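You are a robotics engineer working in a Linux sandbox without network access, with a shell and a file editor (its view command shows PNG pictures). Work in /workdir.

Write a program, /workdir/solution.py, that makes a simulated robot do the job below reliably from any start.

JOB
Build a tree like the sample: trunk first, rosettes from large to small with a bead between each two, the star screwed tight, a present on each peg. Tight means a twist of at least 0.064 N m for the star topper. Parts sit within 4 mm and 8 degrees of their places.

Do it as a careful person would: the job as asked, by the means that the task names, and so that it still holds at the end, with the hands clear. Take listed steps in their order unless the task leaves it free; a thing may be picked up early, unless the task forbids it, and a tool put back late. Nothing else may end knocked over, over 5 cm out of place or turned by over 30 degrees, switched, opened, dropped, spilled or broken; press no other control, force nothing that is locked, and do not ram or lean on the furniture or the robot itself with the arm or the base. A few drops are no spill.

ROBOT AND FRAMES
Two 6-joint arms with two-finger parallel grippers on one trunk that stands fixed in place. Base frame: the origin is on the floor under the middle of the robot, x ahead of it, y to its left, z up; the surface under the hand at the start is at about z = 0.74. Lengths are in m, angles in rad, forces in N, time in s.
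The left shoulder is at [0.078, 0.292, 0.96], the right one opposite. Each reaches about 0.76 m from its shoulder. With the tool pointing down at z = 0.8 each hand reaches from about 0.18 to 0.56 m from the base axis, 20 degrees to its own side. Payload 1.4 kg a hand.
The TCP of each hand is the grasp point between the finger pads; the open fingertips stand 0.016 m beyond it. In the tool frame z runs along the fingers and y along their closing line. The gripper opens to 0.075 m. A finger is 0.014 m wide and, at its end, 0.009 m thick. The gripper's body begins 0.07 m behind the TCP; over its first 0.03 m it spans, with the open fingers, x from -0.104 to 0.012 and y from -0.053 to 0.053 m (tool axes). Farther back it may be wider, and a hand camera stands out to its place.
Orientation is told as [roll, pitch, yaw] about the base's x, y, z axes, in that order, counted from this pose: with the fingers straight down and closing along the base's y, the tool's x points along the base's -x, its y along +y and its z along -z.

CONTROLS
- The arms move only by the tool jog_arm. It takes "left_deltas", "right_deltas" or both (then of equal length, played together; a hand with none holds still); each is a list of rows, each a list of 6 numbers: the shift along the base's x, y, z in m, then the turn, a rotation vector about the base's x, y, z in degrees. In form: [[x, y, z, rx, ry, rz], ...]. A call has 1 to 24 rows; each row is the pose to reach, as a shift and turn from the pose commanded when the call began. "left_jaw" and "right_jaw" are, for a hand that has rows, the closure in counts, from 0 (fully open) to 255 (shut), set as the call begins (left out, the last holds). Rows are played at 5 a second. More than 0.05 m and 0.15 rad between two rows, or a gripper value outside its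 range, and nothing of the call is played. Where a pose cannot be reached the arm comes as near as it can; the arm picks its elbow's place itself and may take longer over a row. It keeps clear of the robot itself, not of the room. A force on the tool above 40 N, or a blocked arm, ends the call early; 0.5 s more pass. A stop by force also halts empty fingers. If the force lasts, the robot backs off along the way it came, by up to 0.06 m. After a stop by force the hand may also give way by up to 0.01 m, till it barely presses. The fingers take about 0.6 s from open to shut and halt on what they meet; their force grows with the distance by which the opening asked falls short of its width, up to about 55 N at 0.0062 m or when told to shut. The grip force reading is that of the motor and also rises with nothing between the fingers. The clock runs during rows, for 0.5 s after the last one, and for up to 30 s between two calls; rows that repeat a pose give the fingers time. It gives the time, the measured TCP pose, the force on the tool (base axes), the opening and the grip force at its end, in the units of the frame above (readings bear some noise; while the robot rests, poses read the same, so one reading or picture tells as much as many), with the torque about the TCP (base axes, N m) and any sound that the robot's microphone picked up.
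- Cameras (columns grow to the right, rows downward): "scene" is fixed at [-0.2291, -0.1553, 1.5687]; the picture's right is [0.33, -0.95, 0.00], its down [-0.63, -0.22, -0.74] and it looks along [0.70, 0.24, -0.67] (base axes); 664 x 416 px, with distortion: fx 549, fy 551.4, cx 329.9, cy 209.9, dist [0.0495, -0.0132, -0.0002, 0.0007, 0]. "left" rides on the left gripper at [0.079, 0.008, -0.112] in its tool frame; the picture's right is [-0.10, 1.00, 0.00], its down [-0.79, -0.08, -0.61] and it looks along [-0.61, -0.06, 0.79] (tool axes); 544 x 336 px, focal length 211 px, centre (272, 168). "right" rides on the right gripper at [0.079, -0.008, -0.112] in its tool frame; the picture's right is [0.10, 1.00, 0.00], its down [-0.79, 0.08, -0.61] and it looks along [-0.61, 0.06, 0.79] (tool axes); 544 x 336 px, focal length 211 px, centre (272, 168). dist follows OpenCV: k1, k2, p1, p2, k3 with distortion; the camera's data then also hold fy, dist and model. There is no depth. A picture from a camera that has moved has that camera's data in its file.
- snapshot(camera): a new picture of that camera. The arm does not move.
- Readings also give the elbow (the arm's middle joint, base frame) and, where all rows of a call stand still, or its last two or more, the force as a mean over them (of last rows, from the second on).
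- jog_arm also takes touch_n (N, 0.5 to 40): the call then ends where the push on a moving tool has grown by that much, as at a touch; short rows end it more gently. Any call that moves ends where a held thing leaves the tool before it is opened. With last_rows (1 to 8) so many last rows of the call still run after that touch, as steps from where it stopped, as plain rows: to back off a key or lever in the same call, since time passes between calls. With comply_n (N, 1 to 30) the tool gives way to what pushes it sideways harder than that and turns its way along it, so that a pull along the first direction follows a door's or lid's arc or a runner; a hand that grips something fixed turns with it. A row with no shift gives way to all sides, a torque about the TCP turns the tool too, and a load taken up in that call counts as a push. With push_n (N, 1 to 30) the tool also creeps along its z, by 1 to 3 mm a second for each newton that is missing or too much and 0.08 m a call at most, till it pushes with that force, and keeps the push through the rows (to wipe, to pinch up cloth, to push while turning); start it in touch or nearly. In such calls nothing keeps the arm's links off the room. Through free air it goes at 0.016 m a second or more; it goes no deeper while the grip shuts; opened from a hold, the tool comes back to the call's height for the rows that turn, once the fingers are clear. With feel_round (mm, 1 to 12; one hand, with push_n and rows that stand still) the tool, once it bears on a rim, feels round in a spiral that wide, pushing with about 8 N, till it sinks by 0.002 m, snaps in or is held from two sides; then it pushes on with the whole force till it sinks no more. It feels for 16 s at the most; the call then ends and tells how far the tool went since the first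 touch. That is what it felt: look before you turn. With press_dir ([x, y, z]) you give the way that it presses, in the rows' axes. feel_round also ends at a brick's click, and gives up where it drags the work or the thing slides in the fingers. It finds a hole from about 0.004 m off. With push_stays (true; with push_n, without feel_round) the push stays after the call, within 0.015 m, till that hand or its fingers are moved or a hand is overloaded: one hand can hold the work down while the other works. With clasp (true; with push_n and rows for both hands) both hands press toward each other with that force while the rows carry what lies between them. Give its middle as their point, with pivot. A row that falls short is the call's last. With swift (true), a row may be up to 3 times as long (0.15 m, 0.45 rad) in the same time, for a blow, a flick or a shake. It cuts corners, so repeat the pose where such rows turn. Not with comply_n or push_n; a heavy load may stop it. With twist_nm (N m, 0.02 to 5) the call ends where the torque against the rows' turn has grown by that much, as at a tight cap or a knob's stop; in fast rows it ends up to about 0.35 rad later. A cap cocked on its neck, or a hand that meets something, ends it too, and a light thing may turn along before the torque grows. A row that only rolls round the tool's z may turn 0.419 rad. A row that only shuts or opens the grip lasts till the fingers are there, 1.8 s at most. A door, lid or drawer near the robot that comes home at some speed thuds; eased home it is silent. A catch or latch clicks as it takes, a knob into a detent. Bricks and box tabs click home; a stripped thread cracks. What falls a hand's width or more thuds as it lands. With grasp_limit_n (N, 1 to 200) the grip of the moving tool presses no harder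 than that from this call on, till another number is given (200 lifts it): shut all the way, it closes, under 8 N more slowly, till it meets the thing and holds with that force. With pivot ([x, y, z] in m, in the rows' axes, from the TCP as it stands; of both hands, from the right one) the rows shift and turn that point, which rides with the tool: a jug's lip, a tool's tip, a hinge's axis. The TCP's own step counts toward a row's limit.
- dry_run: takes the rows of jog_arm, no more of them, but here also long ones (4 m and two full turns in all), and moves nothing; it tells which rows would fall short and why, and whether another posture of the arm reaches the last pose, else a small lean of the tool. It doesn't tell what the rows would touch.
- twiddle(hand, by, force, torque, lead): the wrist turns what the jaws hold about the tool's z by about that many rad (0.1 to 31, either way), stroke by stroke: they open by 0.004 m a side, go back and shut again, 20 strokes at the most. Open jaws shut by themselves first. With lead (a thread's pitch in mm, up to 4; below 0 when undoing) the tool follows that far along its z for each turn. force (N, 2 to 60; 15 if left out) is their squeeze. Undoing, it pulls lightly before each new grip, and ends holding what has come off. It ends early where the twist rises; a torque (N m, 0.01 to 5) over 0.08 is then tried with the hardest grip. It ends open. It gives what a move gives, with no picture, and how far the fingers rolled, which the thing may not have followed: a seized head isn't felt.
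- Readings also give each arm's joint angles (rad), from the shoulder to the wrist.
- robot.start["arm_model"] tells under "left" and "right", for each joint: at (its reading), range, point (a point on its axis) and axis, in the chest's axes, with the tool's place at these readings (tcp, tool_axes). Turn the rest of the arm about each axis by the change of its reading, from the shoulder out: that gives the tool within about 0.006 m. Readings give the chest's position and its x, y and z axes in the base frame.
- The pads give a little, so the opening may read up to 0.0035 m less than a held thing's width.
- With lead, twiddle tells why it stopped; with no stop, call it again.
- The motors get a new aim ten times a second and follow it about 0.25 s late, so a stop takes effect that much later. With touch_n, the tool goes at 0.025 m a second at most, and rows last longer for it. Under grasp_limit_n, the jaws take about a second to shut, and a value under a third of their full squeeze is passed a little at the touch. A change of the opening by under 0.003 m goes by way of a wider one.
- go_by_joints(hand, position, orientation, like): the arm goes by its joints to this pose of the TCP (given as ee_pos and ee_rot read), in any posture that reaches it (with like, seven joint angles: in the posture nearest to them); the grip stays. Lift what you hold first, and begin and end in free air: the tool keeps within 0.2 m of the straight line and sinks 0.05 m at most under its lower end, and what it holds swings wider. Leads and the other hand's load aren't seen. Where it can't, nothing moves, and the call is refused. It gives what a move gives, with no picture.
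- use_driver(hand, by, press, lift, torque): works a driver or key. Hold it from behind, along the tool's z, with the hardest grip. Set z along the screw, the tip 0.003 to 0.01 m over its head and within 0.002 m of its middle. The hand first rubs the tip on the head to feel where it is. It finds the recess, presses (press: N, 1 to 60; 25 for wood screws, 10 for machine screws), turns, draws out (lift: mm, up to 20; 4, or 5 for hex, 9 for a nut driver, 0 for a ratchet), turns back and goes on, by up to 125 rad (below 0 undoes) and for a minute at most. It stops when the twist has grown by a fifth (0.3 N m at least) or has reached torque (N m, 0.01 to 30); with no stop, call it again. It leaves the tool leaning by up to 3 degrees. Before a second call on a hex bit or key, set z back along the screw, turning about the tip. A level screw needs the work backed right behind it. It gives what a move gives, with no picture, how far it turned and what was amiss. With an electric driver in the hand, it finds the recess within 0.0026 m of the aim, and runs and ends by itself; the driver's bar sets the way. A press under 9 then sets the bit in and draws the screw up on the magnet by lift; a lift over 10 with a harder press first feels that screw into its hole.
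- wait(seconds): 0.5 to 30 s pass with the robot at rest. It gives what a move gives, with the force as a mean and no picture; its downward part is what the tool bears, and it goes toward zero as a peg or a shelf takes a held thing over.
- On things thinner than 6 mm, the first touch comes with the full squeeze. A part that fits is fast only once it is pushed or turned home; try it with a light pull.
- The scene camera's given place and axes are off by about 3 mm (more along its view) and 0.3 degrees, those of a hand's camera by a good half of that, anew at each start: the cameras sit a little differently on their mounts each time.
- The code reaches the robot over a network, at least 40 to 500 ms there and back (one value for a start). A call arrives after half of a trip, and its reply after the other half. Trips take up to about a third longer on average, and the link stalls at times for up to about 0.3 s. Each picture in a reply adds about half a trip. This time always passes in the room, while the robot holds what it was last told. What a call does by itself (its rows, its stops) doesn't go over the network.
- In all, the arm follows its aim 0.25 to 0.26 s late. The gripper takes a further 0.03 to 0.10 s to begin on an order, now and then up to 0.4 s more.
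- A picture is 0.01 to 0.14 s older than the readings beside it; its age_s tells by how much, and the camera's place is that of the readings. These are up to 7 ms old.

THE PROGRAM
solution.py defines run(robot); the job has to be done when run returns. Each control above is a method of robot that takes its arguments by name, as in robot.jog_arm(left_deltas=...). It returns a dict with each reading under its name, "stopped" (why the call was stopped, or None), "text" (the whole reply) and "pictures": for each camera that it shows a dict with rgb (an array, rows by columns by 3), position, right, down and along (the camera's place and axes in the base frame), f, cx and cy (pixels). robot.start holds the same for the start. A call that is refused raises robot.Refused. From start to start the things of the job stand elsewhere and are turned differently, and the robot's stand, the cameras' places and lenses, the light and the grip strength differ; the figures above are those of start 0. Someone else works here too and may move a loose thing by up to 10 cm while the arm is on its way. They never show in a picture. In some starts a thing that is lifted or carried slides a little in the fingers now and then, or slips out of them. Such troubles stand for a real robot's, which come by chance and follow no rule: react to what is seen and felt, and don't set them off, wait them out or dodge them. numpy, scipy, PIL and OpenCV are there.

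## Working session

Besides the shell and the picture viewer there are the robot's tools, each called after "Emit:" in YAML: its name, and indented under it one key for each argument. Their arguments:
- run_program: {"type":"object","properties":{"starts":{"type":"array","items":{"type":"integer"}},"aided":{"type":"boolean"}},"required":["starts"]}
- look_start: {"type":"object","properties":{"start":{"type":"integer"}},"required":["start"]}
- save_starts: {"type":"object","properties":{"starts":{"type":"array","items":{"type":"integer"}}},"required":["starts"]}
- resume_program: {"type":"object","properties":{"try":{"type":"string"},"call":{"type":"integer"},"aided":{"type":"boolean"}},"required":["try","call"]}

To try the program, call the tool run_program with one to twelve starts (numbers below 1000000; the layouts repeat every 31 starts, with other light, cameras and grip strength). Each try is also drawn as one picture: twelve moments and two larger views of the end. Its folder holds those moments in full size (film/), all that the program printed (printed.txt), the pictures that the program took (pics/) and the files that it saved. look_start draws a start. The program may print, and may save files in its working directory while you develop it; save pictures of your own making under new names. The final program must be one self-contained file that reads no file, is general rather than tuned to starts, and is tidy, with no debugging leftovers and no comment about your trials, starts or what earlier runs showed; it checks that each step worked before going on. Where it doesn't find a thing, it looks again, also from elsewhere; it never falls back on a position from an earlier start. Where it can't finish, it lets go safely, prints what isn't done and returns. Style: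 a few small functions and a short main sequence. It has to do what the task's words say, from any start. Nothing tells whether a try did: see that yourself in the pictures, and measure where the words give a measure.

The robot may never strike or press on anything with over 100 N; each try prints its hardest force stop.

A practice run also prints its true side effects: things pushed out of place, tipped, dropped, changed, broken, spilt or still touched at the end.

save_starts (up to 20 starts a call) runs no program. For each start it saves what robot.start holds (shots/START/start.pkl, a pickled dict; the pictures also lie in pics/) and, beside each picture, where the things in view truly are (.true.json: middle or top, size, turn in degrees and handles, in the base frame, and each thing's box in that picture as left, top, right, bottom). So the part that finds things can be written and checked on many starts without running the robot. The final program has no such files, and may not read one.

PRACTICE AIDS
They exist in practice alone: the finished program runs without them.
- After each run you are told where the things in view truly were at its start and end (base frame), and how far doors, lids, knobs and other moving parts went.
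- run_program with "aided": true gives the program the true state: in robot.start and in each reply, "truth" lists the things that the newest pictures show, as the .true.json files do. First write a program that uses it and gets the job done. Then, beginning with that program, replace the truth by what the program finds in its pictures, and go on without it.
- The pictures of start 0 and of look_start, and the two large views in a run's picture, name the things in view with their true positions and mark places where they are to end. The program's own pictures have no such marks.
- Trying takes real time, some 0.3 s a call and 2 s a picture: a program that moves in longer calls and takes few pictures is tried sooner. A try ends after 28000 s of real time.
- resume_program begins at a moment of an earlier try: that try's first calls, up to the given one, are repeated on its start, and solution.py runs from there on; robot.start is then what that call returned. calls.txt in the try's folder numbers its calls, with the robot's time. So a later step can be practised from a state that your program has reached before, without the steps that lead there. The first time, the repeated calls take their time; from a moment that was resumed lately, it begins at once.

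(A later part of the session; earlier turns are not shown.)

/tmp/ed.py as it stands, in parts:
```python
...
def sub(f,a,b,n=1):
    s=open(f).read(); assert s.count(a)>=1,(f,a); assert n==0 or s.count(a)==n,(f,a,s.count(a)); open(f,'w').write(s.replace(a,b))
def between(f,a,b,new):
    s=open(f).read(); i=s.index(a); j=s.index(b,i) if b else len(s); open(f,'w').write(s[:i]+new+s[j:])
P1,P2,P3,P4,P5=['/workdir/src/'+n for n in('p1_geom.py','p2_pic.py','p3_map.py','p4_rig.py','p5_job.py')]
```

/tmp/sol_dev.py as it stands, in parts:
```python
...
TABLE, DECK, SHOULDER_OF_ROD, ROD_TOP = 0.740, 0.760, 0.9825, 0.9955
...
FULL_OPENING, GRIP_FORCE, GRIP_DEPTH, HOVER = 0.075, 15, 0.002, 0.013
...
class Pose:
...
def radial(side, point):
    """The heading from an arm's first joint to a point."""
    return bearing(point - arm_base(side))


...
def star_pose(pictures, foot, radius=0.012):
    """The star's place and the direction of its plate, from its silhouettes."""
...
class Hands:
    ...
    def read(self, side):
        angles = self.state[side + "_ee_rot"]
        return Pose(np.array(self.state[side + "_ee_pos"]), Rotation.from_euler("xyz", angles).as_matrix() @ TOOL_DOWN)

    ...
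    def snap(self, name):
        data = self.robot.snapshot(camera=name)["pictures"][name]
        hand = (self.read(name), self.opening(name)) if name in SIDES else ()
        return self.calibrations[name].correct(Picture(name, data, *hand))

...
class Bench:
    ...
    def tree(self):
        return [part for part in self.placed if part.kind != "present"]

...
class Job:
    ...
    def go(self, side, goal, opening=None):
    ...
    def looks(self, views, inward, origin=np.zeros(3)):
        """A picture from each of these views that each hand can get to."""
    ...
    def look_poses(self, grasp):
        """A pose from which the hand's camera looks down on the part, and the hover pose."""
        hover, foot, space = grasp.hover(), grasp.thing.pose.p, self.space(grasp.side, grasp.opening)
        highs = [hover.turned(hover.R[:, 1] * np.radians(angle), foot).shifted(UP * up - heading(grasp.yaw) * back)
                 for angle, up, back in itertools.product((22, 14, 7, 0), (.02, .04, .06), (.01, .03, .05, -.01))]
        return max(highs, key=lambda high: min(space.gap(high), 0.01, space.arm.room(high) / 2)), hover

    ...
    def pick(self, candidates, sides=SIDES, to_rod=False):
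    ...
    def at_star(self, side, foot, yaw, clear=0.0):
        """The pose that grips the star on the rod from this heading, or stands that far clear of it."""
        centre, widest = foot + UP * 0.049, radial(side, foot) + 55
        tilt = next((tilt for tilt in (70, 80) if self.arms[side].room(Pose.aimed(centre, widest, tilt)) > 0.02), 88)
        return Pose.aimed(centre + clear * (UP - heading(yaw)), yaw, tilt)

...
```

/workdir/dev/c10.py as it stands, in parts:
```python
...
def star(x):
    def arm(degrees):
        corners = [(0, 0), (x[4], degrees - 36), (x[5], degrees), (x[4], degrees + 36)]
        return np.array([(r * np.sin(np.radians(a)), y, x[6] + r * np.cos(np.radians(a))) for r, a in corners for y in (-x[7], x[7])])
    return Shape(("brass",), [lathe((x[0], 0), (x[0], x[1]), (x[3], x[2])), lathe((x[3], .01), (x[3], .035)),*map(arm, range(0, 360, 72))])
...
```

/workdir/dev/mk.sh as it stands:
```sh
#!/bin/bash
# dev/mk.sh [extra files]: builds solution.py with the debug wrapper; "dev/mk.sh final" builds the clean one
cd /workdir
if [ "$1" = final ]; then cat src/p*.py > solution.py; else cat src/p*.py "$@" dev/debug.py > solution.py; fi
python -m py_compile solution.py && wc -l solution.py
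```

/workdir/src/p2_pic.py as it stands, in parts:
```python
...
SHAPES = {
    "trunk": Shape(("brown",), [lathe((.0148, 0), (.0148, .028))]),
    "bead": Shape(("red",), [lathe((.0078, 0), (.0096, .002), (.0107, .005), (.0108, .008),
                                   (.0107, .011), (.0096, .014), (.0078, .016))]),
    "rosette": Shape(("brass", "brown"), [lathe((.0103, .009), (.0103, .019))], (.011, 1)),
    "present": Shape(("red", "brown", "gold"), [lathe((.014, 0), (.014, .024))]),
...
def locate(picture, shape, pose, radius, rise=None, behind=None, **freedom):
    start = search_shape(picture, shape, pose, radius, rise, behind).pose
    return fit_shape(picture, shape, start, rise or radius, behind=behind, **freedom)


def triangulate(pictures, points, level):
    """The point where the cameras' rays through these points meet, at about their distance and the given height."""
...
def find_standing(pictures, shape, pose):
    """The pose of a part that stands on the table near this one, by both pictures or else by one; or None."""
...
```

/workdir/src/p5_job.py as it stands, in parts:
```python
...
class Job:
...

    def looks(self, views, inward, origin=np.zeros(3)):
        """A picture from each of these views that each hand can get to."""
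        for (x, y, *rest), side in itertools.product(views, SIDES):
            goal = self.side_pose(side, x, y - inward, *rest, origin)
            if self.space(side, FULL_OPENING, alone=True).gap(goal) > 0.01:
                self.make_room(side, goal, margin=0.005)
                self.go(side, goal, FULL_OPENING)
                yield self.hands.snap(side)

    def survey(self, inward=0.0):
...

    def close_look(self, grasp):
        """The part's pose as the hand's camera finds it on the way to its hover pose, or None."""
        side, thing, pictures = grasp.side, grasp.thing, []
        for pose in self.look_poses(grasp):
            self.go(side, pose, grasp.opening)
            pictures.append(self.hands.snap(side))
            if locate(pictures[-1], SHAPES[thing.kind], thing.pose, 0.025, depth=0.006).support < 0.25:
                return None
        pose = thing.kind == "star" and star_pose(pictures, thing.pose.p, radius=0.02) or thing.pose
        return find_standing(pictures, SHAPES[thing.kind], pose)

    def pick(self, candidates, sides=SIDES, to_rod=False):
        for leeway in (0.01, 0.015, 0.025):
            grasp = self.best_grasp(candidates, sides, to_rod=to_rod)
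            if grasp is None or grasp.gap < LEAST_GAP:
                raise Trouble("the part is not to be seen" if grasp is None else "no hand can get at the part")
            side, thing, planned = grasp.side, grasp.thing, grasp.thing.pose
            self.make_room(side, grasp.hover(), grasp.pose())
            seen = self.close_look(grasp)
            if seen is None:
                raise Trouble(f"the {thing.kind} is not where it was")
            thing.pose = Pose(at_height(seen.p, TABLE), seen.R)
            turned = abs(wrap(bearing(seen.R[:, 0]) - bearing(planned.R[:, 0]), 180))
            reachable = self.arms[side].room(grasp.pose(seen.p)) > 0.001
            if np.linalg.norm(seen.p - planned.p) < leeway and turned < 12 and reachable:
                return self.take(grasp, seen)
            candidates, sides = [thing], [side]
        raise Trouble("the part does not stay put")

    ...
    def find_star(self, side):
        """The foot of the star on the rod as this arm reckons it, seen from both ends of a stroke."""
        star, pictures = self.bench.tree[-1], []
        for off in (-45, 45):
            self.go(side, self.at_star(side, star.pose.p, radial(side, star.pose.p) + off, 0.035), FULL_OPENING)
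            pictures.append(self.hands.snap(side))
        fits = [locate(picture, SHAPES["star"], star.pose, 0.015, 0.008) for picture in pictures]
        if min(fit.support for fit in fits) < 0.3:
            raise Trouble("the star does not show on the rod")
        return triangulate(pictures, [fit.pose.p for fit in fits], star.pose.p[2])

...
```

```bash
cd /workdir; cat src/p2_pic.py
```

```text
# Hue range (degrees) and least saturation of each material, in log ratios of red, green and blue.
COLOURS = {"red": (-15, 22, 0.40), "brown": (22, 50, 0.17), "wood": (48, 76, 0.17),
           "gold": (62, 92, 0.40), "brass": (52, 92, 0.22), "green": (112, 178, 0.22)}


class Picture:
    """One camera picture with white-balanced colour classes and the camera's pose."""

    def __init__(self, name, data, tool=None, opening=0.0):
        self.name, self.tool, self.read_tool, self.opening = name, tool, tool, opening
        rgb = data["rgb"].astype(np.float32)
        axes = np.column_stack([data["right"], data["down"], data["along"]])
        self.read = self.pose = Pose(np.array(data["position"]), Rotation.from_matrix(axes).as_matrix())
        self.f = np.array([data["f"], data.get("fy", data["f"])])
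        self.centre = np.array([data["cx"], data["cy"]]) - 0.5
        self.dist = np.array(data.get("dist", np.zeros(5)), float)
        logs = np.log(rgb + 6)
        ratios = logs[..., :2] - logs[..., 1:]
        plain = (rgb.min(2) > 70) & (rgb.max(2) < 250)
        ratios -= np.median(ratios[plain], axis=0)
        self.saturation = np.hypot(ratios[..., 0], ratios[..., 1])
        self.hue = np.degrees(np.arctan2(ratios[..., 1], ratios[..., 0]))
        self.light = rgb.mean(2) / np.median(rgb[plain])
        self.linear = (rgb / 255) ** 2.2
        self.shares = {"dark": np.clip((0.55 - self.light) * 5 + 0.5, 0, 1) * (self.saturation < 0.2)}

    def colour(self, *names):
        """How much each pixel looks like one of these materials, from 0 to 1."""
        for name in set(names) - set(self.shares):
            low, high, least = COLOURS[name]
            self.shares[name] = (np.clip(np.minimum(self.hue - low, high - self.hue) / 8 + 0.5, 0, 1)
                                 * np.clip((self.saturation / least - 1) * 1.5 + 0.5, 0, 1) * (self.light > 0.05))
        return np.minimum(sum(self.shares[name] for name in names), 1).astype(np.float32)

    def project(self, points, pose=None):
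        local = (pose or self.pose).local(points)
        flat = local[..., :2] / np.maximum(local[..., 2:], 1e-3)
        r2 = (flat ** 2).sum(-1, keepdims=True)
        return flat * (1 + self.dist[0] * r2 + self.dist[1] * r2 ** 2) * self.f + self.centre

    def rays(self, pixels):
        flat = (np.asarray(pixels, float) - self.centre) / self.f
        r2 = (flat ** 2).sum(-1, keepdims=True)
        flat = flat / (1 + self.dist[0] * r2 + self.dist[1] * r2 ** 2)
        return unit(np.concatenate([flat, np.ones_like(r2)], axis=-1)) @ self.pose.R.T

    def on_plane(self, pixels, z):
        rays = self.rays(pixels)
        return self.pose.p + rays * (z - self.pose.p[2]) / np.minimum(rays[..., 2:], -1e-3)

    def scale(self, point):
        """Pixels per metre at a point."""
        return self.f[0] / max(self.pose.local(point)[2], 1e-3)

    def shows(self, points, margin=3):
        pixels = self.project(points)
        return ((pixels > margin) & (pixels < np.array(self.light.shape[::-1]) - 1 - margin)).all(-1)


def sample(image, pixels):
    pixels = np.asarray(pixels, np.float32)
    flat = pixels.reshape(-1, pixels.shape[-2], 2)
    values = cv2.remap(image.astype(np.float32), flat[..., 0], flat[..., 1], cv2.INTER_LINEAR)
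    return values.reshape(pixels.shape[:-1] + image.shape[2:])


@dataclass
class Shape:
    """A union of convex pieces with its colours; `shown` is the range of heights where its outline can be trusted."""
    colours: tuple
    pieces: list
    shown: tuple = (-1.0, 1.0)


def lathe(*profile):
    angles = np.linspace(0, 2 * np.pi, 40, endpoint=False)
    return np.array([(r * np.cos(a), r * np.sin(a), z) for r, z in profile for a in angles])


def star_arm(degrees):
    corners = [(0, 0), (0.0143, degrees - 36), (0.026, degrees), (0.0143, degrees + 36)]
    return np.array([(r * np.sin(np.radians(a)), y, STAR_MIDDLE + r * np.cos(np.radians(a)))
                     for r, a in corners for y in (-0.005, 0.005)])


def fingertip(sign):
    corners = [(.0042, 0, 0), (.0042, .002, 0), (-.0058, 0, 0), (-.0058, .002, 0),
               (.0057, 0, -.02), (.0057, .006, -.02), (-.0258, 0, -.02), (-.0258, .006, -.02)]
    return Shape(("dark",), [np.array(corners) * [1, sign, 1]], (-0.014, 1))


SHAPES = {
    "trunk": Shape(("brown",), [lathe((.0148, 0), (.0148, .028))]),
    "bead": Shape(("red",), [lathe((.0078, 0), (.0096, .002), (.0107, .005), (.0108, .008),
                                   (.0107, .011), (.0096, .014), (.0078, .016))]),
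    "rosette": Shape(("brass", "brown"), [lathe((.0103, .009), (.0103, .019))], (.011, 1)),
    "present": Shape(("red", "brown", "gold"), [lathe((.014, 0), (.014, .024))]),
    "star": Shape(("brass",), [lathe((.0118, 0), (.0118, .0083), (.0056, .0168)), lathe((.0056, .01), (.0056, .03)),
                               *map(star_arm, range(0, 360, 72))]),
    "star's foot": Shape(("brass",), [lathe((.0118, 0), (.0118, .0083), (.0056, .0168))], (-1, .015)),
    "peg": Shape(("wood",), [lathe((.004, -PEG_HEIGHT), (.004, 0))]),
}


def bare_rod(bare_from):
    """The rod down from its tip, as far as no part covers it; on a full rod, the thread with the last hub."""
    shoulder, end = SHOULDER_OF_ROD - ROD_TOP, max(bare_from - ROD_TOP, -0.11)
    thread = lathe((.0028, shoulder), (.0028, 0))
    if end > shoulder - 0.005:
        return Shape(("wood", "brass", "brown"), [thread, lathe((.0103, end - .01), (.0103, end))], (end - 0.008, 1))
    return Shape(("wood", "brass"), [thread, lathe((.004, end), (.004, shoulder))], (end + 0.004, 1))


def outline(picture, shape, pose, spacing=1.5):
    """Points on the silhouette in the shape's own axes, and their outward normals in the picture."""
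    rims = []
    for piece in shape.pieces:
        hull = cv2.convexHull(picture.project(pose.world(piece)).astype(np.float32), returnPoints=False)[:, 0]
        rim = piece[np.r_[hull, hull[0]]]
        rims.append((rim, picture.project(pose.world(rim)).astype(np.float32)))
    points, normals = [], []
    for rim, pixels in rims:
        edges = np.diff(pixels, axis=0)
        run = np.r_[0, np.cumsum(np.linalg.norm(edges, axis=1))]
        marks = np.arange(spacing / 2, run[-1], max(spacing, run[-1] / 400))
        here = np.column_stack([np.interp(marks, run, column) for column in rim.T])
        keep = (here[:, 2] > shape.shown[0]) & (here[:, 2] < shape.shown[1]) & picture.shows(pose.world(here))
        for other in (other for _, other in rims if other is not pixels):
            keep &= np.array([cv2.pointPolygonTest(other, pixel, True) < -0.3
                              for pixel in picture.project(pose.world(here)).tolist()], bool)
        points.append(here[keep])
        normals.append(unit(edges[np.searchsorted(run, marks[keep]) - 1, ::-1] * [1, -1]))
    return np.vstack(points), np.vstack(normals)


def find_edges(picture, member, pixels, normals, reach):
    """Along each normal: how far off the material's edge lies, to a fraction of a pixel, and how clear it is."""
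    steps = np.arange(-reach - 2, reach + 2.01, 0.5)
    values = sample(member, pixels[:, None] + steps[:, None] * normals[:, None])
    windows = np.lib.stride_tricks.sliding_window_view(values, 9, axis=1)
    contrast = windows[..., :4].mean(2) - windows[..., 5:].mean(2)
    best = np.argmax(contrast - 0.02 * np.abs(steps[4:-4]), axis=1)
    offset, clear = steps[4:-4][best], contrast[np.arange(len(best)), best]
    for _ in range(2):
        line = pixels[:, None] + (offset[:, None] + np.linspace(-2, 2, 17))[..., None] * normals[:, None]
        colours = sample(picture.linear, line)
        jump = colours[:, 0] - colours[:, -1]
        inside = ((colours - colours[:, -1:]) * jump[:, None]).sum(2) / ((jump ** 2).sum(1, keepdims=True) + 1e-6)
        offset = offset + np.clip(4 * np.clip(inside, 0, 1).mean(1) - 2, -1, 1)
    strength = np.linalg.norm(colours[:, 0] ** 0.45 - colours[:, -1] ** 0.45, axis=1)
    return offset, np.clip(clear, 0, 1) * np.clip(strength / 0.12, 0, 1), line[:, -1]


@dataclass
class Fit:
    pose: Pose
    support: float


def fit_shape(picture, shape, pose, rise=0.02, depth=0.0, lean=0.0, reach=3.0, behind=None):
    """Fits the outline by shifting it across the view; `rise`, `depth` and `lean` are the spreads it is allowed.

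    Its support is the share of the outline borne out, leaving aside what the colour `behind` covers."""
    member = picture.colour(*shape.colours)
    view = unit(pose.p - picture.pose.p)
    side = unit(cross(view, pose.R[:, 2]))
    moves = np.array([side, cross(side, view), view])
    spread = np.array([0.02, rise, depth + 1e-7, lean + 1e-7])

    def moved(state):
        return Pose(pose.p + state[:3] @ moves, turn(view * state[3]) @ pose.R)

    state, support = np.zeros(4), 0.0
    for search in (reach, 2.0, 1.5):
        points, normals = outline(picture, shape, moved(state))
        if len(points) < 6:
            return Fit(pose, 0.0)
        pixels = picture.project(moved(state).world(points))
        miss, clear, beyond = find_edges(picture, member, pixels, normals, search)
        shown = sample(picture.colour(behind), beyond) < 0.4 if behind else np.ones(len(points))
        slopes = np.column_stack([((picture.project(moved(state + nudge).world(points)) - pixels) * normals).sum(1)
                                  for nudge in np.eye(4) * 1e-4]) / 1e-4
        step = np.zeros(4)
        for width in (search, 1.0, 0.5, 0.5):
            weights = shown * clear ** 2 / (1 + ((miss - slopes @ step) / width) ** 2) ** 2 / 0.4 ** 2
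            step = np.linalg.solve(slopes.T * weights @ slopes + np.diag(spread ** -2.0),
                                   slopes.T @ (weights * miss) - state / spread ** 2)
        state = state + step
        borne_out = (clear > 0.35) & (np.abs(miss - slopes @ step) < 0.9)
        support = np.sum(borne_out * shown) / max(shown.sum(), 0.3 * len(points))
    return Fit(moved(state), support)


def search_shape(picture, shape, pose, radius, rise=None, behind=None):
    """The place across the view, within a radius, where the picture holds most of a blob of this shape."""
    pieces = [picture.project(pose.world(piece)) for piece in shape.pieces]
    reach = int(radius * picture.scale(pose.p)) + 1
    low = np.floor(np.vstack(pieces).min(0)).astype(int) - 4
    size = np.ceil(np.vstack(pieces).max(0)).astype(int) + 4 - low
    if size.max() > 600 or reach > 300:
        return Fit(pose, 0.0)
    body = np.zeros(size[::-1], np.uint8)
    for pixels in pieces:
        cv2.fillConvexPoly(body, cv2.convexHull(np.round((pixels - low) * 8).astype(np.int32)), 1, shift=3)

    def match(image, pattern):
        window = cv2.warpAffine(image, np.float32(np.c_[np.eye(2), reach - low]), tuple(size + 2 * reach))
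        return cv2.matchTemplate(window, pattern.astype(np.float32), cv2.TM_CCORR).ravel() / body.sum()

    scores = match(picture.colour(*shape.colours), 1.6 * body - 0.6 * cv2.dilate(body, np.ones((7, 7), np.uint8)))
    if behind:
        scores += match(picture.colour(behind), 0.5 * body)
    shifts = np.stack(np.meshgrid(*[np.arange(-reach, reach + 1)] * 2), axis=-1).reshape(-1, 2)
    up = unit(picture.project(pose.p + UP * 0.001) - picture.project(pose.p))
    far = ((shifts @ [up[1], -up[0]]) ** 2 + (shifts @ up * radius / (rise or radius)) ** 2) / reach ** 2
    best = np.argmax(scores - 0.1 * far)
    ray = picture.rays(picture.project(pose.p) + shifts[best])
    return Fit(Pose(picture.pose.p + ray * np.linalg.norm(pose.p - picture.pose.p), pose.R), scores[best])


def locate(picture, shape, pose, radius, rise=None, behind=None, **freedom):
    start = search_shape(picture, shape, pose, radius, rise, behind).pose
    return fit_shape(picture, shape, start, rise or radius, behind=behind, **freedom)


def triangulate(pictures, points, level):
    """The point where the cameras' rays through these points meet, at about their distance and the given height."""
    rows, values = [UP / 0.003], [level / 0.003]
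    for picture, point in zip(pictures, points):
        view = unit(point - picture.pose.p)
        side = unit(cross(view, UP))
        rows += [side / 0.0008, cross(side, view) / 0.0005, view / 0.005]
        values += [row @ point for row in rows[-3:]]
    return np.linalg.lstsq(np.array(rows), np.array(values), rcond=None)[0]


def find_standing(pictures, shape, pose):
    """The pose of a part that stands on the table near this one, by both pictures or else by one; or None."""
    for used, least in ((pictures, 0.5), (pictures[:1], 0.7), (pictures[1:], 0.7)):
        found = pose
        for radius in 0.025, 0.004:
            fits = [locate(picture, shape, found, radius, depth=0.006) for picture in used]
            found = Pose(triangulate(used, [fit.pose.p for fit in fits], TABLE), pose.R)
        if min(fit.support for fit in fits) > least and abs(found.p[2] - TABLE) < 0.009:
            return found
    return None
```

```bash
cd /workdir; cat src/p3_map.py
```

```text
@dataclass(eq=False)
class Thing:
    kind: str
    pose: Pose
    radius: float

    @property
    def height(self):
        return HEIGHTS[self.kind]

    @property
    def middle(self):
        return self.pose.world(UP * self.height / 2)

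    def matches(self, kind, radius=None):
        return self.kind == kind and (radius is None or abs(self.radius - radius) < 0.0045)


@dataclass(eq=False)
class Sighting:
    """Where a picture shows the middle of a part's coloured patch."""
    picture: Picture
    kind: str
    pixel: np.ndarray

    @property
    def foot(self):
        return at_height(self.picture.on_plane(self.pixel, TABLE + PATCH_HEIGHTS[self.kind]), TABLE)


def blobs(picture, colour):
    """Middle, pixel count and surrounding pixels of each patch of a colour."""
    mask = cv2.morphologyEx((picture.colour(colour) > 0.5).astype(np.uint8), cv2.MORPH_CLOSE, np.ones((2, 2)),
                            anchor=(0, 0))
    count, labels, stats, middles = cv2.connectedComponentsWithStats(mask)
    for label in np.flatnonzero(stats[:, 4] >= 10)[1:]:
        patch = (labels == label).astype(np.uint8)
        yield middles[label], stats[label, 4], cv2.dilate(patch, np.ones((7, 7))) > patch


def spot_parts(picture):
    """Patches of colour that may be loose parts, told apart by their size and what lies round them."""
    found = []
    for colour in ("brown", "red", "gold", "brass"):
        for pixel, area, rim in blobs(picture, colour):
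            red, green, brass = (picture.colour(name)[rim].mean() for name in ("red", "green", "brass"))
            kind = {"brown": "trunk" if brass + red < 0.2 else None, "red": "bead" if brass < 0.035 else "present",
                    "gold": "rosette" if red < 0.1 and green > 0.35 else None,
                    "brass": "star" if red < 0.1 and green < 0.5 else None}[colour]
            if kind:
                sighting = Sighting(picture, kind, pixel)
                size = area / picture.scale(sighting.foot) ** 2 / PATCH_AREAS[kind]
                if 0.4 < size < 2.5 and np.all(np.abs(sighting.foot[:2] - [0.52, 0]) < [0.38, 0.7]):
                    found.append(sighting)
    return found


def group_sightings(sightings, gate):
    """Sightings of one kind that meet on the table, one for each picture, the best attested first."""
    groups, feet = [], {sighting: sighting.foot for sighting in sightings}

    def company(leader):
        near = {s: np.linalg.norm(foot - feet[leader]) for s, foot in feet.items() if s.kind == leader.kind}
        return list({s.picture: s for s in sorted(near, key=near.get, reverse=True) if near[s] < gate}.values())

    while feet:
        groups.append(max(map(company, feet), key=len))
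        for sighting in groups[-1]:
            del feet[sighting]
    return groups


def middle_of(group):
    weights = [(s.picture.scale(s.foot) * s.picture.rays(s.pixel)[2]) ** 2 for s in group]
    return np.average([s.foot for s in group], axis=0, weights=weights)


def sharpened(sightings):
    """The sightings whose outline bears them out, set to a fraction of a pixel."""
    kept = []
    for s in sightings:
        fit = fit_shape(s.picture, SHAPES[s.kind], Pose.upright(s.foot))
        if s.kind == "star":
            kept.append(s)
        elif fit.support > 0.55:
            kept.append(Sighting(s.picture, s.kind, s.picture.project(fit.pose.world(UP * PATCH_HEIGHTS[s.kind]))))
    return kept


def guess_wrist_offsets(calibration, sightings, settled):
    """Tries wrist offsets on a grid for the best agreement of one hand's sightings with each other and the rest."""
    own = [s for s in sightings if s.picture.name == calibration.name]
    others = [s for s in sightings if s.picture.name in settled]
    pairs = np.array([[a.kind == b.kind and a.picture is not b.picture for b in own + others] for a in own])
    fixed = [s.foot for s in others]

    def agreement(degrees):
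        calibration.set(np.r_[0, 0, 0, np.radians(degrees), np.zeros(9)], {s.picture for s in own})
        feet = np.array([s.foot for s in own] + fixed)
        gaps = ((feet[:len(own), None] - feet) ** 2).sum(2)
        return (np.exp(-gaps / (2 * 0.012 ** 2)) * pairs).sum() - 0.05 * np.square(degrees).sum()

    if own:
        agreement(max(itertools.product(np.arange(-6.8, 6.9, 1.7), repeat=3), key=agreement))


def spot_fingertips(picture):
    """Each fingertip's place in the tool's axes, and the pixel where it shows."""
    for sign in (-1, 1):
        tip = np.array([0, sign * picture.opening / 2, PAD_CORNER[2]])
        fit = fit_shape(picture, fingertip(sign), Pose(picture.tool.world(tip), picture.tool.R), reach=7.0)
        if fit.support > 0.75:
            yield picture, tip, picture.project(fit.pose.p)


def adjust(calibrations, pictures, groups, tips, noise):
    """Fits the calibrations and the parts' places to all sightings at once."""
    groups = [group for group in groups if len(group) > 1 and group[0].kind != "star"]
    heights = [TABLE + PATCH_HEIGHTS[group[0].kind] for group in groups]
    seen = {picture: [(k, s.pixel) for k, group in enumerate(groups) for s in group if s.picture is picture]
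            for picture in pictures}
    spread = np.tile(Calibration.SPREAD, len(calibrations))

    def misses(x):
        for calibration, values in zip(calibrations.values(), (x[:len(spread)] * spread).reshape(-1, 15)):
            if (calibration.values != values).any():
                calibration.set(values, pictures)
        points = np.column_stack([x[len(spread):].reshape(-1, 2) / 1000, heights])
        pixels = [picture.project(points[k]) - pixel for picture in pictures for k, pixel in seen[picture]]
        pixels += [picture.project(picture.tool.world(tip)) - pixel for picture, tip, pixel in tips]
        errors = np.ravel(pixels) / noise
        return np.r_[x[:len(spread)], np.sign(errors) * np.sqrt(4 * np.log1p(errors ** 2 / 4))]

    start = np.r_[np.concatenate([c.values for c in calibrations.values()]) / spread,
                  np.ravel([middle_of(group)[:2] * 1000 for group in groups])]
    misses(least_squares(misses, start, max_nfev=12, ftol=1e-3).x)


def rosette_radius(pictures, foot):
    """The size whose paper best covers the green round a hub."""
    radii, reaches = np.arange(0.014, 0.085, 0.001), []
    for picture, angle in itertools.product(pictures, range(0, 360, 15)):
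        spoke = foot + UP * 0.005 + np.outer(radii, heading(angle))
        if abs(heading(angle) @ unit(foot - picture.pose.p)) < 0.6 and picture.shows(spoke[[0, 10]]).all():
            green = sample(picture.colour("green"), picture.project(spoke))
            end = np.argmax(np.cumsum(green - 0.5) - 0.3 * np.cumsum(np.cumsum(green < 0.2) > 8))
            if green[:end + 1].mean() > 0.6 and picture.shows(spoke[min(end + 4, len(radii) - 1)]):
                reaches.append(radii[end] + PAPER_RIM)
    return np.median(reaches or [0.0])


def star_pose(pictures, foot, radius=0.012):
    """The star's place and the direction of its plate, from its silhouettes."""
    pictures = [picture for picture in pictures if picture.shows(foot + UP * STAR_MIDDLE, 10)]

    def fits(yaw, method):
        return [method(picture, SHAPES["star"], Pose.upright(foot, yaw), radius) for picture in pictures]

    def best(yaws, method):
        return max(yaws, key=lambda yaw: sum(
            fit.support * picture.scale(foot) for fit, picture in zip(fits(yaw, method), pictures)))

    yaw = best(best(range(0, 180, 10), search_shape) + np.arange(-20, 21, 4), locate)
    group = [Sighting(picture, "star", picture.project(fit.pose.world(UP * PATCH_HEIGHTS["star"])))
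             for fit, picture in zip(fits(yaw, search_shape), pictures) if fit.support > 0.55]
    return Pose.upright(middle_of(group), yaw) if group else None


def find_parts(pictures, sightings):
    """The loose parts that at least two pictures agree on."""
    things = []
    for group in group_sightings(sightings, 0.018):
        kind, foot = group[0].kind, middle_of(group)
        if len(group) > 1:
            pose = star_pose(pictures, foot) if kind == "star" else Pose.upright(foot)
            radius = rosette_radius(pictures, foot) if kind == "rosette" else RADII[kind]
            if pose and radius and all(np.linalg.norm(pose.p - thing.pose.p) > RADII[kind] + 0.01 for thing in things):
                things.append(Thing(kind, pose, radius))
    return things


def evidence(pictures, colour, patterns):
    """For each pattern of points, how much of a colour the pictures show there."""
    return np.concatenate([sum(sample(picture.colour(colour), picture.project(part)).mean(-1) for picture in pictures)
                           for part in np.array_split(patterns, len(patterns) // 20000 + 1)])


def upright_line(low, high):
    return np.outer(np.linspace(low, high, 12), UP)


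def find_pattern(pictures, colour, low, high, step, *patterns):
    """Where on the floor, between two corners, all these patterns of points show most of a colour; and how much."""
    grid = np.stack(np.meshgrid(*(np.arange(a, b, step) for a, b in zip(low, high)), 0), axis=-1).reshape(-1, 3)
    scores = np.min([evidence(pictures, colour, grid[:, None] + pattern) for pattern in patterns], axis=0)
    top = (scores >= 0.9 * scores.max()) & (np.linalg.norm(grid - grid[scores.argmax()], axis=1) < 8 * step)
    return grid[top].mean(0), scores.max()


def find_tree(pictures, low, high):
    """The foot of a built tree between two corners."""
    cone = np.array([0.8 * radius * heading(angle) + UP * (DECK + 0.033 + 0.035 * level)
                     for level, radius in enumerate(ROSETTE_RADII) for angle in range(0, 360, 36)])
    return find_pattern(pictures, "green", low, high, 0.005, cone)[0]


def stand_from_pegs(pictures, axis, doubt):
    """The stand's pose at the rod's tip, from its two pegs round an axis that may be this far off; or None."""
    def search(yaw):
        pegs = [sign * PEG_OFFSET * heading(yaw) + np.outer([DECK + 0.003, DECK + 0.007], UP) for sign in (-1, 1)]
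        return *find_pattern(pictures, "wood", axis[:2] - doubt, axis[:2] + doubt + 1e-4, 0.001, *pegs), yaw

    foot, score, yaw = max(map(search, range(180)), key=lambda found: found[1])
    return Pose.upright(at_height(foot, ROD_TOP), yaw) if score > 0.3 else None


def find_stand(pictures, bare_from):
    """The stand's pose from the rod above `bare_from` and the pegs; or None."""
    line = upright_line(bare_from, SHOULDER_OF_ROD)
    near, _ = find_pattern(pictures, "wood", (0.3, -0.3), (0.75, 0.3), 0.003, line)
    rod, score = find_pattern(pictures, "wood", near[:2] - 0.006, near[:2] + 0.006, 0.0005, line)
    return stand_from_pegs(pictures, rod, 0) if score > 1.2 else None
```

```bash
cd /workdir; cat src/p1_geom.py; cat /tmp/ed.py || cat dev/ed.py
```

```text
"""Builds the paper tree: trunk, rosettes and beads on the rod, the star on top, presents on the pegs."""
import functools
import itertools
from dataclasses import dataclass

import cv2
import numpy as np
from scipy.optimize import least_squares
from scipy.spatial.transform import Rotation

# The work, in metres. Heights of the stand count from the floor, those of parts from their foot.
TABLE, DECK, SHOULDER_OF_ROD, ROD_TOP = 0.740, 0.760, 0.9825, 0.9955
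PEG_OFFSET, PEG_HEIGHT, STAR_MIDDLE = 0.088, 0.010, 0.043
ROSETTE_RADII, PAPER_RIM, PAPER_TOP = (0.070, 0.061, 0.052, 0.043, 0.034, 0.026), 0.006, 0.010
RADII = {"trunk": 0.015, "bead": 0.011, "rosette": 0.0105, "present": 0.014, "star": 0.025}
HEIGHTS = {"trunk": 0.028, "bead": 0.016, "rosette": 0.019, "present": 0.030, "star": 0.069}
GRIP_HEIGHTS = {"trunk": 0.009, "bead": 0.003, "rosette": 0.012, "present": 0.014, "star": 0.035}
PATCH_HEIGHTS = {"trunk": 0.014, "bead": 0.008, "rosette": 0.014, "present": -0.004, "star": 0.035}
PATCH_AREAS = {"trunk": 10e-4, "bead": 3.7e-4, "rosette": 3.8e-4, "present": 3.1e-4, "star": 13e-4}
TREE = [("trunk", RADII["trunk"]),
        *[part for radius in ROSETTE_RADII for part in (("rosette", radius), ("bead", RADII["bead"]))][:-1],
        ("star", RADII["star"])]
PARTS = TREE + [("present", RADII["present"])] * 2
WALL_FROM_STAND, NEAREST_WALL = 0.505, 0.385

# The robot. Points on the hand are given in the tool's axes.
SIDES = ("left", "right")
OTHER = {"left": "right", "right": "left"}
OUTWARD = {"left": 1, "right": -1}
UP = np.array([0.0, 0.0, 1.0])
TOOL_DOWN = np.diag([-1.0, 1.0, -1.0])
UPPER_ARM, FOREARM, FOREARM_BEND, WRIST_DROP = 0.264, 0.2522, 0.2402, 0.0740
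WRIST, WRIST_RANGE = np.array([-0.044, 0.0, -0.166]), np.array([1.536, 1.536, 2.059])
PAD_CORNER = np.array([0.0042, 0.0, 0.016])
CAMERA = np.array([0.079, 0.0, -0.112])
FULL_OPENING, GRIP_FORCE, GRIP_DEPTH, HOVER = 0.075, 15, 0.002, 0.013
STEPS_BACK = ((.05, 0, 0), (.12, 0, 0), (.02, .06, 0), (.07, .06, 0), (.03, .12, 0), (.14, .10, 0),
              (.03, .02, .025), (.03, .02, -.025), (.04, .08, .04), (.04, .08, -.04))


def unit(v):
    return v / np.linalg.norm(v, axis=-1, keepdims=True)


def cross(a, b):
    return np.array([a[1] * b[2] - a[2] * b[1], a[2] * b[0] - a[0] * b[2], a[0] * b[1] - a[1] * b[0]])


def turn(vector):
    return cv2.Rodrigues(np.asarray(vector, float))[0]


def turn_vector(matrix):
    return Rotation.from_matrix(matrix).as_rotvec()


def heading(degrees):
    return np.array([np.cos(np.radians(degrees)), np.sin(np.radians(degrees)), 0.0])


def bearing(v):
    return np.degrees(np.arctan2(v[1], v[0]))


def wrap(angle, period=360.0):
    return (angle + period / 2) % period - period / 2


def at_height(point, z):
    return np.array([point[0], point[1], z])


@dataclass
class Pose:
    p: np.ndarray
    R: np.ndarray

    @staticmethod
    def aimed(point, yaw, tilt, local=np.zeros(3), roll=0.0):
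        """Fingers heading `yaw` and raised by `tilt` from straight down, with tool point `local` at `point`."""
        R = turn(UP * np.radians(yaw)) @ turn([0, -np.radians(tilt), 0]) @ TOOL_DOWN @ turn(UP * np.radians(roll))
        return Pose(point - R @ local, R)

    @staticmethod
    def upright(foot, yaw=0.0):
        return Pose(np.array(foot, float), turn(UP * np.radians(yaw)))

    @property
    def yaw(self):
        return bearing(self.R[:, 1]) - 90

    @property
    def tilt(self):
        return np.degrees(np.arctan2(-self.R[2, 0], -self.R[2, 2]))

    def world(self, local):
        return local @ self.R.T + self.p

    def local(self, world):
        return (world - self.p) @ self.R

    def shifted(self, shift):
        return Pose(self.p + shift, self.R)

    def turned(self, vector, pivot):
        R = turn(vector)
        return Pose(pivot + R @ (self.p - pivot), R @ self.R)

    def carrying(self, other):
        return Pose(self.world(other.p), self.R @ other.R)

    def seen_from(self, other):
        return Pose(other.local(self.p), other.R.T @ self.R)

    def toward(self, goal, share):
        return Pose(self.p + (goal.p - self.p) * share, turn(turn_vector(goal.R @ self.R.T) * share) @ self.R)

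    def steps_to(self, goal, shift, angle):
        w = turn_vector(goal.R @ self.R.T)
        n = int(max(1, np.ceil(np.linalg.norm(goal.p - self.p) / shift), np.ceil(np.linalg.norm(w) / angle)))
        return [Pose(self.p + (goal.p - self.p) * k / n, turn(w * k / n) @ self.R) for k in range(1, n + 1)]


def arm_base(side):
    return np.array([0.06, 0.3 * OUTWARD[side], 0.96])


def radial(side, point):
    """The heading from an arm's first joint to a point."""
    return bearing(point - arm_base(side))


def posture(side, pose, offsets=np.zeros(3)):
    """Points and axes of the six joints for a tool pose, and the room (m) left to the nearest limit.

    `offsets` is how far the wrist's joints truly stand from their readings."""
    base, wrist, along = arm_base(side), pose.world(WRIST), pose.R[:, 2]
    out = unit(at_height(wrist - base, 0))
    across = cross(UP, out)
    ahead = unit(cross(along, across))
    shoulder, bend = base + 0.02 * out, wrist + WRIST_DROP * cross(ahead, across)
    span = bend - shoulder
    length = np.linalg.norm(span)
    opening = np.arccos(np.clip((UPPER_ARM ** 2 + length ** 2 - FOREARM ** 2) / (2 * UPPER_ARM * length), -1, 1))
    rise = np.arctan2(span[2], span @ out) + opening
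    elbow = shoulder + UPPER_ARM * (np.cos(rise) * out + np.sin(rise) * UP)
    slope = np.arctan2((bend - elbow)[2], (bend - elbow) @ out) - FOREARM_BEND
    pitch = slope - np.arctan2(ahead[2], ahead @ out) + np.pi / 2
    roll = np.arctan2(pose.R[:, 1] @ ahead, -pose.R[:, 0] @ ahead)
    angles = min(*(WRIST_RANGE - np.abs([pitch, np.arcsin(along @ across), roll] - offsets)), 3.0 - rise)
    room = min(UPPER_ARM + FOREARM - length, length - 0.10, 0.15 * angles, (wrist - base) @ out - 0.08)
    points = np.array([base, shoulder, elbow, bend, wrist, wrist])
    return points, np.array([UP, across, across, across, ahead, along]), room


def paced(side, start, goal, depth=4):
    """Splits a step where it bends or straightens a nearly straight elbow, which the readings follow only slowly."""
    slack = [UPPER_ARM + FOREARM - np.linalg.norm(np.subtract(*posture(side, end)[0][[1, 3]])) for end in (start, goal)]
    if depth == 0 or np.ptp(slack) < 15 * max(min(slack), 0.005) ** 2:
        return [goal]
    middle = start.toward(goal, 0.5)
    return paced(side, start, middle, depth - 1) + paced(side, middle, goal, depth - 1)


def hand_spheres(side, opening):
    """Spheres (x, y, z, radius) in the tool's axes; the first six are the ends of the fingers."""
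    finger = [(-.001, .002, .011, .005), (-.004, .005, -.004, .009), (-.008, .007, -.030, .015), (-.004, .007, -.056, .016),
              (-.034, .007, -.048, .017), (-.062, .007, -.060, .016), (-.089, .008, -.062, .016)]
    fingers = [(x, s * (y + opening / 2), z, r) for x, y, z, r in finger for s in (-1, 1)]
    body = [(x, y, -.084, .017) for x in (-.090, -.068, -.046, -.023, -.001) for y in (-.035, -.012, .012, .035)]
    motor = [(-.044, 0, z, .034) for z in (-.12, -.15, -.18)]
    camera = [(.084, .008 * OUTWARD[side], -.119, .018), (.050, 0, -.130, .012), (.020, 0, -.140, .012)]
    return np.array(fingers + body + motor + camera)


def arm_spheres(side, joints, axes, pose, opening):
    local = hand_spheres(side, opening)
    links = np.vstack([np.linspace(joints[2], joints[3], 7), joints[4] + 0.055 * axes[4]])
    return np.vstack([np.c_[pose.world(local[:, :3]), local[:, 3]], np.c_[links, np.full(len(links), 0.04)]])


def gaps_to_columns(spheres, columns):
    """For each sphere, the gap to the nearest upright cylinder (x, y, radius, top)."""
    sideways = np.linalg.norm(spheres[:, None, :2] - columns[:, :2], axis=2) - columns[:, 2]
    above = spheres[:, 2:3] - columns[:, 3]
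    inside = np.minimum(np.maximum(sideways, above), 0)
    return (np.hypot(np.maximum(sideways, 0), np.maximum(above, 0)) + inside).min(1) - spheres[:, 3]


class Calibration:
    """How a hand and a camera truly lie: six joint offsets, a shift of the arm, and the camera's seat."""
    SPREAD = np.r_[np.radians([.5, .6, .6, 2.2, 2.2, 2.2]), [.004] * 3, .0015, .0015, .003, np.radians([.25] * 3)]

    def __init__(self, name):
        self.name, self.values, self.shift = name, np.zeros(15), np.zeros(3)

    def set(self, values, pictures):
        self.values, self.shift = values, np.zeros(3)
        if self.name in SIDES:
            rest = Pose.aimed(arm_base(self.name) + [0.24, 0, 0], 0, 0)
            self.shift = values[6:9] + rest.p - self.true(rest).p
        for picture in pictures:
            if picture.name == self.name:
                self.correct(picture)

    def true(self, read):
        points, axes, _ = posture(self.name, read)
        for point, axis, offset in zip(points[::-1], axes[::-1], self.values[5::-1]):
            read = read.turned(axis * offset, point)
        return read.shifted(self.shift)

    def reading(self, true):
        read = true
        for _ in range(3):
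            read = read.carrying(true.seen_from(self.true(read)))
        return read

    def posture(self, true):
        points, axes, room = posture(self.name, true.shifted(-self.shift), self.values[3:6])
        return points + self.shift, axes, room

    def room(self, true):
        return self.posture(true)[2]

    def spheres(self, true, opening):
        return arm_spheres(self.name, *self.posture(true)[:2], true, opening)

    def correct(self, picture):
        picture.pose = picture.read.carrying(Pose(self.values[9:12], turn(self.values[12:])))
        if self.name in SIDES:
            picture.tool = self.true(picture.read_tool)
            picture.pose = picture.tool.carrying(picture.pose.seen_from(picture.read_tool))
        return picture


@dataclass
class Space:
    """What one arm has to keep clear of, and what its hand is like meanwhile."""
    arm: Calibration
    columns: np.ndarray
    opening: float
    load: np.ndarray = None
    other_arm: np.ndarray = None

    def gap(self, pose):
        """The least gap round the arm at a pose; far below zero where it can't get there."""
        joints, axes, room = self.arm.posture(pose)
        if room < 0.004:
            return room - 0.1
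        spheres = arm_spheres(self.arm.name, joints, axes, pose, self.opening)
        least = (spheres[6:, 2] - spheres[6:, 3]).min() - TABLE
        if self.load is not None:
            spheres = np.vstack([spheres, np.c_[pose.world(self.load[:, :3]), self.load[:, 3]]])
        if self.other_arm is not None:
            apart = np.linalg.norm(spheres[:, None, :3] - self.other_arm[:, :3], axis=2)
            least = min(least, (apart - spheres[:, 3:] - self.other_arm[:, 3]).min() - 0.03)
        return min(least, gaps_to_columns(spheres, self.columns).min())

    def route(self, start, goal):
        """The shortest way by at most two via poses that widens its margin as it leaves its ends."""
        base, sign = arm_base(self.arm.name), OUTWARD[self.arm.name]
        if self.gap(start) < 0:
            for aside, up in itertools.product((0, -.02, .02, -.04, .04), np.arange(0.01, 0.1, 0.01)):
                lifted = start.shifted(UP * up + start.R[:, 1] * aside)
                way = self.gap(lifted) > 0.002 and self.route(lifted, goal)
                if way:
                    return [lifted, *way]
        vias = [end.shifted(UP * up - heading(end.yaw) * back + end.R[:, 1] * aside) for end in (start, goal)
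                for up, back, aside in STEPS_BACK]
        vias += [Pose.aimed(at_height(base + radius * heading(sign * yaw), z), sign * yaw, np.clip(goal.tilt, 25, 50))
                 for yaw in range(-60, 31, 15) for radius in (.31, .38, .46) for z in (.88, .97, 1.07)]
        nodes = [start, goal, *vias]
        ends = [(end.p, max(self.gap(end), 0)) for end in (start, goal)]
        lengths = np.array([[np.linalg.norm(a.p - b.p) + 0.15 * np.linalg.norm(a.R - b.R) for b in nodes] for a in nodes])

        @functools.cache
        def gaps(a, b):
            """Along a leg: the gap that there is and the one that is wanted."""
            found = [(1.0, 0.0)]
            for pose in nodes[a].steps_to(nodes[b], 0.02, 0.1)[:-1 if b == 1 else None]:
                found.append((self.gap(pose), min(0.035, *(gap + 0.2 * np.linalg.norm(pose.p - p) for p, gap in ends))))
                if found[-1][0] < -0.006:
                    break
            return found

        @functools.cache
        def clear(leg, share, allowance):
            return all(gap >= share * wanted - allowance for gap, wanted in gaps(*leg))

        inner = [k for k in range(2, len(nodes)) if self.gap(nodes[k]) > 0.005]
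        ways = [(0, *via, 1) for count in range(3) for via in itertools.permutations(inner, count)]
        ways.sort(key=lambda way: lengths[way[:-1], way[1:]].sum() + 0.05 * len(way))
        for margin, way in itertools.product(((0.85, 0.0003), (0.55, 0.001), (0.3, 0.0015), (0.2, 0.006)), ways):
            if all(clear(leg, *margin) for leg in (way[:2], way[-2:], way[1:3]) if len(leg) == 2):
                return [nodes[k] for k in way[1:]]
        return None
import re
def sub(f,a,b,n=1):
    s=open(f).read(); assert s.count(a)>=1,(f,a); assert n==0 or s.count(a)==n,(f,a,s.count(a)); open(f,'w').write(s.replace(a,b))
def between(f,a,b,new):
    s=open(f).read(); i=s.index(a); j=s.index(b,i) if b else len(s); open(f,'w').write(s[:i]+new+s[j:])
P1,P2,P3,P4,P5=['/workdir/src/'+n for n in('p1_geom.py','p2_pic.py','p3_map.py','p4_rig.py','p5_job.py')]
```

```bash
cd /workdir; cp dev/ed.py /tmp/ed.py; python - <<'EOF'
import sys; sys.path.insert(0,'/tmp')
from ed import *
between(P2,'\n\ndef find_standing',None,'')
s=open(P2).read().rstrip('\n')+'\n'; open(P2,'w').write(s)
sub(P3,'def find_parts(pictures, sightings):','''def find_standing(pictures, thing):
    """The pose of a part that stands on the table near where it was; or None."""
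    pose = thing.kind == "star" and star_pose(pictures, thing.pose.p, radius=0.02) or thing.pose
    for radius in 0.025, 0.004:
        fits = [locate(picture, SHAPES[thing.kind], pose, radius, depth=0.006) for picture in pictures]
        pose = Pose(triangulate(pictures, [fit.pose.p for fit in fits], TABLE), pose.R)
    sure = min(fit.support for fit in fits) > (0.5 if len(pictures) > 1 else 0.6)
    return pose if sure and abs(pose.p[2] - TABLE) < 0.009 else None


def find_parts(pictures, sightings):''')
between(P5,'    def close_look(self, grasp):','    def pick(self','''    def look_from(self, side, pose, opening=FULL_OPENING):
        self.go(side, pose, opening)
        return self.hands.snap(side)

    def close_look(self, grasp):
        """The part's pose as the hand's camera finds it on the way to its hover pose, or None.

        Where the part doesn't show from the hover pose, the hand rises for another look."""
        side, thing, (high, hover) = grasp.side, grasp.thing, self.look_poses(grasp)
        first = self.look_from(side, high, grasp.opening)
        if locate(first, SHAPES[thing.kind], thing.pose, 0.025, depth=0.006).support < 0.25:
            return None
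        second = self.look_from(side, hover, grasp.opening)
        seen = find_standing([first, second], thing) or find_standing([second], thing)
        if not seen and (seen := find_standing([self.look_from(side, high, grasp.opening)], thing)):
            self.go(side, hover, grasp.opening)
        return seen

''')
sub(P5,'''                self.go(side, goal, FULL_OPENING)
                yield self.hands.snap(side)
''','''                yield self.look_from(side, goal)
''')
sub(P5,'''        star, pictures = self.bench.tree[-1], []
        for off in (-45, 45):
            self.go(side, self.at_star(side, star.pose.p, radial(side, star.pose.p) + off, 0.035), FULL_OPENING)
            pictures.append(self.hands.snap(side))
''','''        star = self.bench.tree[-1]
        pictures = [self.look_from(side, self.at_star(side, star.pose.p, radial(side, star.pose.p) + off, 0.035))
                    for off in (-45, 45)]
''')
# move look_from up
s=open(P5).read()
blk='''    def look_from(self, side, pose, opening=FULL_OPENING):
        self.go(side, pose, opening)
        return self.hands.snap(side)

'''
s=s.replace(blk,''); s=s.replace('    def looks(self, views',blk+'    def looks(self, views'); open(P5,'w').write(s)
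EOF
grep -n "find_standing" -r src dev/*.py | head; tail -5 src/p2_pic.py; dev/mk.sh; cat dev/sim.py | head -80
```

```text
src/p3_map.py:171:def find_standing(pictures, thing):
src/p5_job.py:204:        seen = find_standing([first, second], thing) or find_standing([second], thing)
src/p5_job.py:205:        if not seen and (seen := find_standing([self.look_from(side, high, grasp.opening)], thing)):
        view = unit(point - picture.pose.p)
        side = unit(cross(view, UP))
        rows += [side / 0.0008, cross(side, view) / 0.0005, view / 0.005]
        values += [row @ point for row in rows[-3:]]
    return np.linalg.lstsq(np.array(rows), np.array(values), rcond=None)[0]
1672 solution.py
"offline kinematic run of the job on saved layouts (no pictures): checks planning and clearances"
import sys; sys.path.insert(0,'/workdir/dev')
from lib import *
from l2 import layout
import time
G=load(); globals().update(G); M=sys.modules['sol']
class Fake:
    Refused=RuntimeError
    def __init__(s,start): s.start={k:v for k,v in start.items() if k!='pictures'}; s.st=dict(s.start); s.t=0; s.job=None; s.worst={}; s.info={}; s.calls=0
    def jog_arm(s,**k):
        side='left' if 'left_deltas' in k else 'right'; rows=k[side+'_deltas']; J=s.job; told=J.hands.told[side]
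        s.t+=len(rows)*.2+.8; s.calls+=1; s.st=dict(s.st,stopped=None)
        if side+'_jaw' in k:
            w=.075*(1-k[side+'_jaw']/255); s.st[side+'_gripper_width']=max(w,s.width) if w==0 else w
        f=sys._getframe(2); names=[]
        while f: names.append(f.f_code.co_name); f=f.f_back
        name=[n for n in names if n not in('move','play','settle','rest','set_fingers','swing')][0]
        for r in rows:
            P=Pose(told.p+r[:3],turn(np.radians(r[3:]))@told.R)
            near=[t for t in J.bench.things() if not(np.linalg.norm(t.middle-P.p)<.045 and name in('take','let_go','set_down')) and not(t.kind=='star' and name in('stroke','start_star','screw_star'))]
            sp=J.space(side,things=near)
            if name not in('go','park'): sp.load=None
            if name in('thread','sink','let_go','check_seat','stroke','start_star','line_up','enter','screw_star'): sp.columns=sp.columns[sp.columns[:,2]!=.004]
            g=sp.gap(P)
            if g<s.worst.get(name,(1,))[0]: s.worst[name]=(g,len(J.bench.tree)); s.info[name]=(side,P.p.round(3).tolist(),round(P.yaw),round(P.tilt),names[3:6],'alone %.3f'%J.space(side,alone=True).gap(P))
        s.st[side+'_ee_pos']=P.p.tolist(); s.st[side+'_ee_rot']=Rotation.from_matrix(P.R@TOOL_DOWN.T).as_euler('xyz').tolist()
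        if 'twist_nm' in k:
            s.strokes=getattr(s,'strokes',0)+1
            if s.strokes>4: s.st['stopped']='the torque grew'
        return s.st
def simulate(n,verbose=False):
    T=layout(n); R=Fake(pickle.load(open(f'/workdir/shots/{n}/start.pkl','rb'))); notes=[]
    class J(Job):
        def __init__(s,r): super().__init__(r); R.job=s; s.hands.snap=lambda name:None; s.bench.update=lambda p:None; s.bench.calibrate=s.cal
        def cal(s,*a):
            st=[t for t in T if t['name']=='tree stand'][0]; B=s.bench; B.stand=Pose.upright(at_height(st['centre'],ROD_TOP),st['yaw'])
            sm=[t for t in T if t['name']=='sample tree']; B.sample=np.array(sm[0]['centre']) if sm else B.stand.p+[.33,0,0]
            B.loose=[Thing(K[t['name']],Pose.upright(at_height(t['centre'],TABLE),t['yaw']),t['size'][0]/2) for t in T if t['name'] in K]
            B.wall=B.stand.p[1]+WALL_FROM_STAND; B.table=np.array([B.stand.p[:2],*(t.pose.p[:2] for t in B.loose)]); return True
        def close_look(s,g,*a):
            for P in s.look_poses(g): s.go(g.side,P,g.opening)
            return g.thing.pose
        def take(s,g,seen):
            R.width=g.width
            if g.gap<.004 or verbose or posture(g.side,g.hover())[2]<.01: notes.append('%s:%s%+.0f/%d g%.0f r%.0f'%(g.thing.kind[:4],g.side[0],wrap(g.yaw-radial(g.side,seen.p)),g.tilt,g.gap*1e3,posture(g.side,g.hover())[2]*1e3))
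            return super().take(g,seen)
        def offset_from(s,pin,*a): return s.foot()-pin.p
        def find_grip(s): return True
        def shows_seated(s,*a): return True
        def set_down(s,*a):
            t=s.hold.thing; p=t.pose.p; super().set_down(*a); notes.append('MOVE@%d %s %s->%s'%(len(s.bench.tree),t.kind,p[:2].round(2),t.pose.p[:2].round(2)))
    M.locate=lambda p,sh,pose,*a,**k:Fit(pose,1.); M.triangulate=lambda ps,pts,l:pts[0]
    M.Job=J; out=[]; M.print=lambda *a:out.append(' '.join(map(str,a))[:70]); t0=time.time()
    try: M.run(R)
    except Exception:
        import traceback; out.append(traceback.format_exc()[-700:])
    print(n,'%.0fs cpu %.0f'%(R.t,time.time()-t0),[o for o in dict.fromkeys(out) if 'built' not in o],notes,{k:'%.0f@%d'%(v[0]*1e3,v[1])+str(R.info[k]) for k,v in R.worst.items() if v[0]<-.001},flush=True)
if __name__=='__main__':
    ns=[int(a) for a in sys.argv[1:]] or range(31)
    from multiprocessing import Pool
    with Pool(2) as p: p.map(simulate,ns,1)
```

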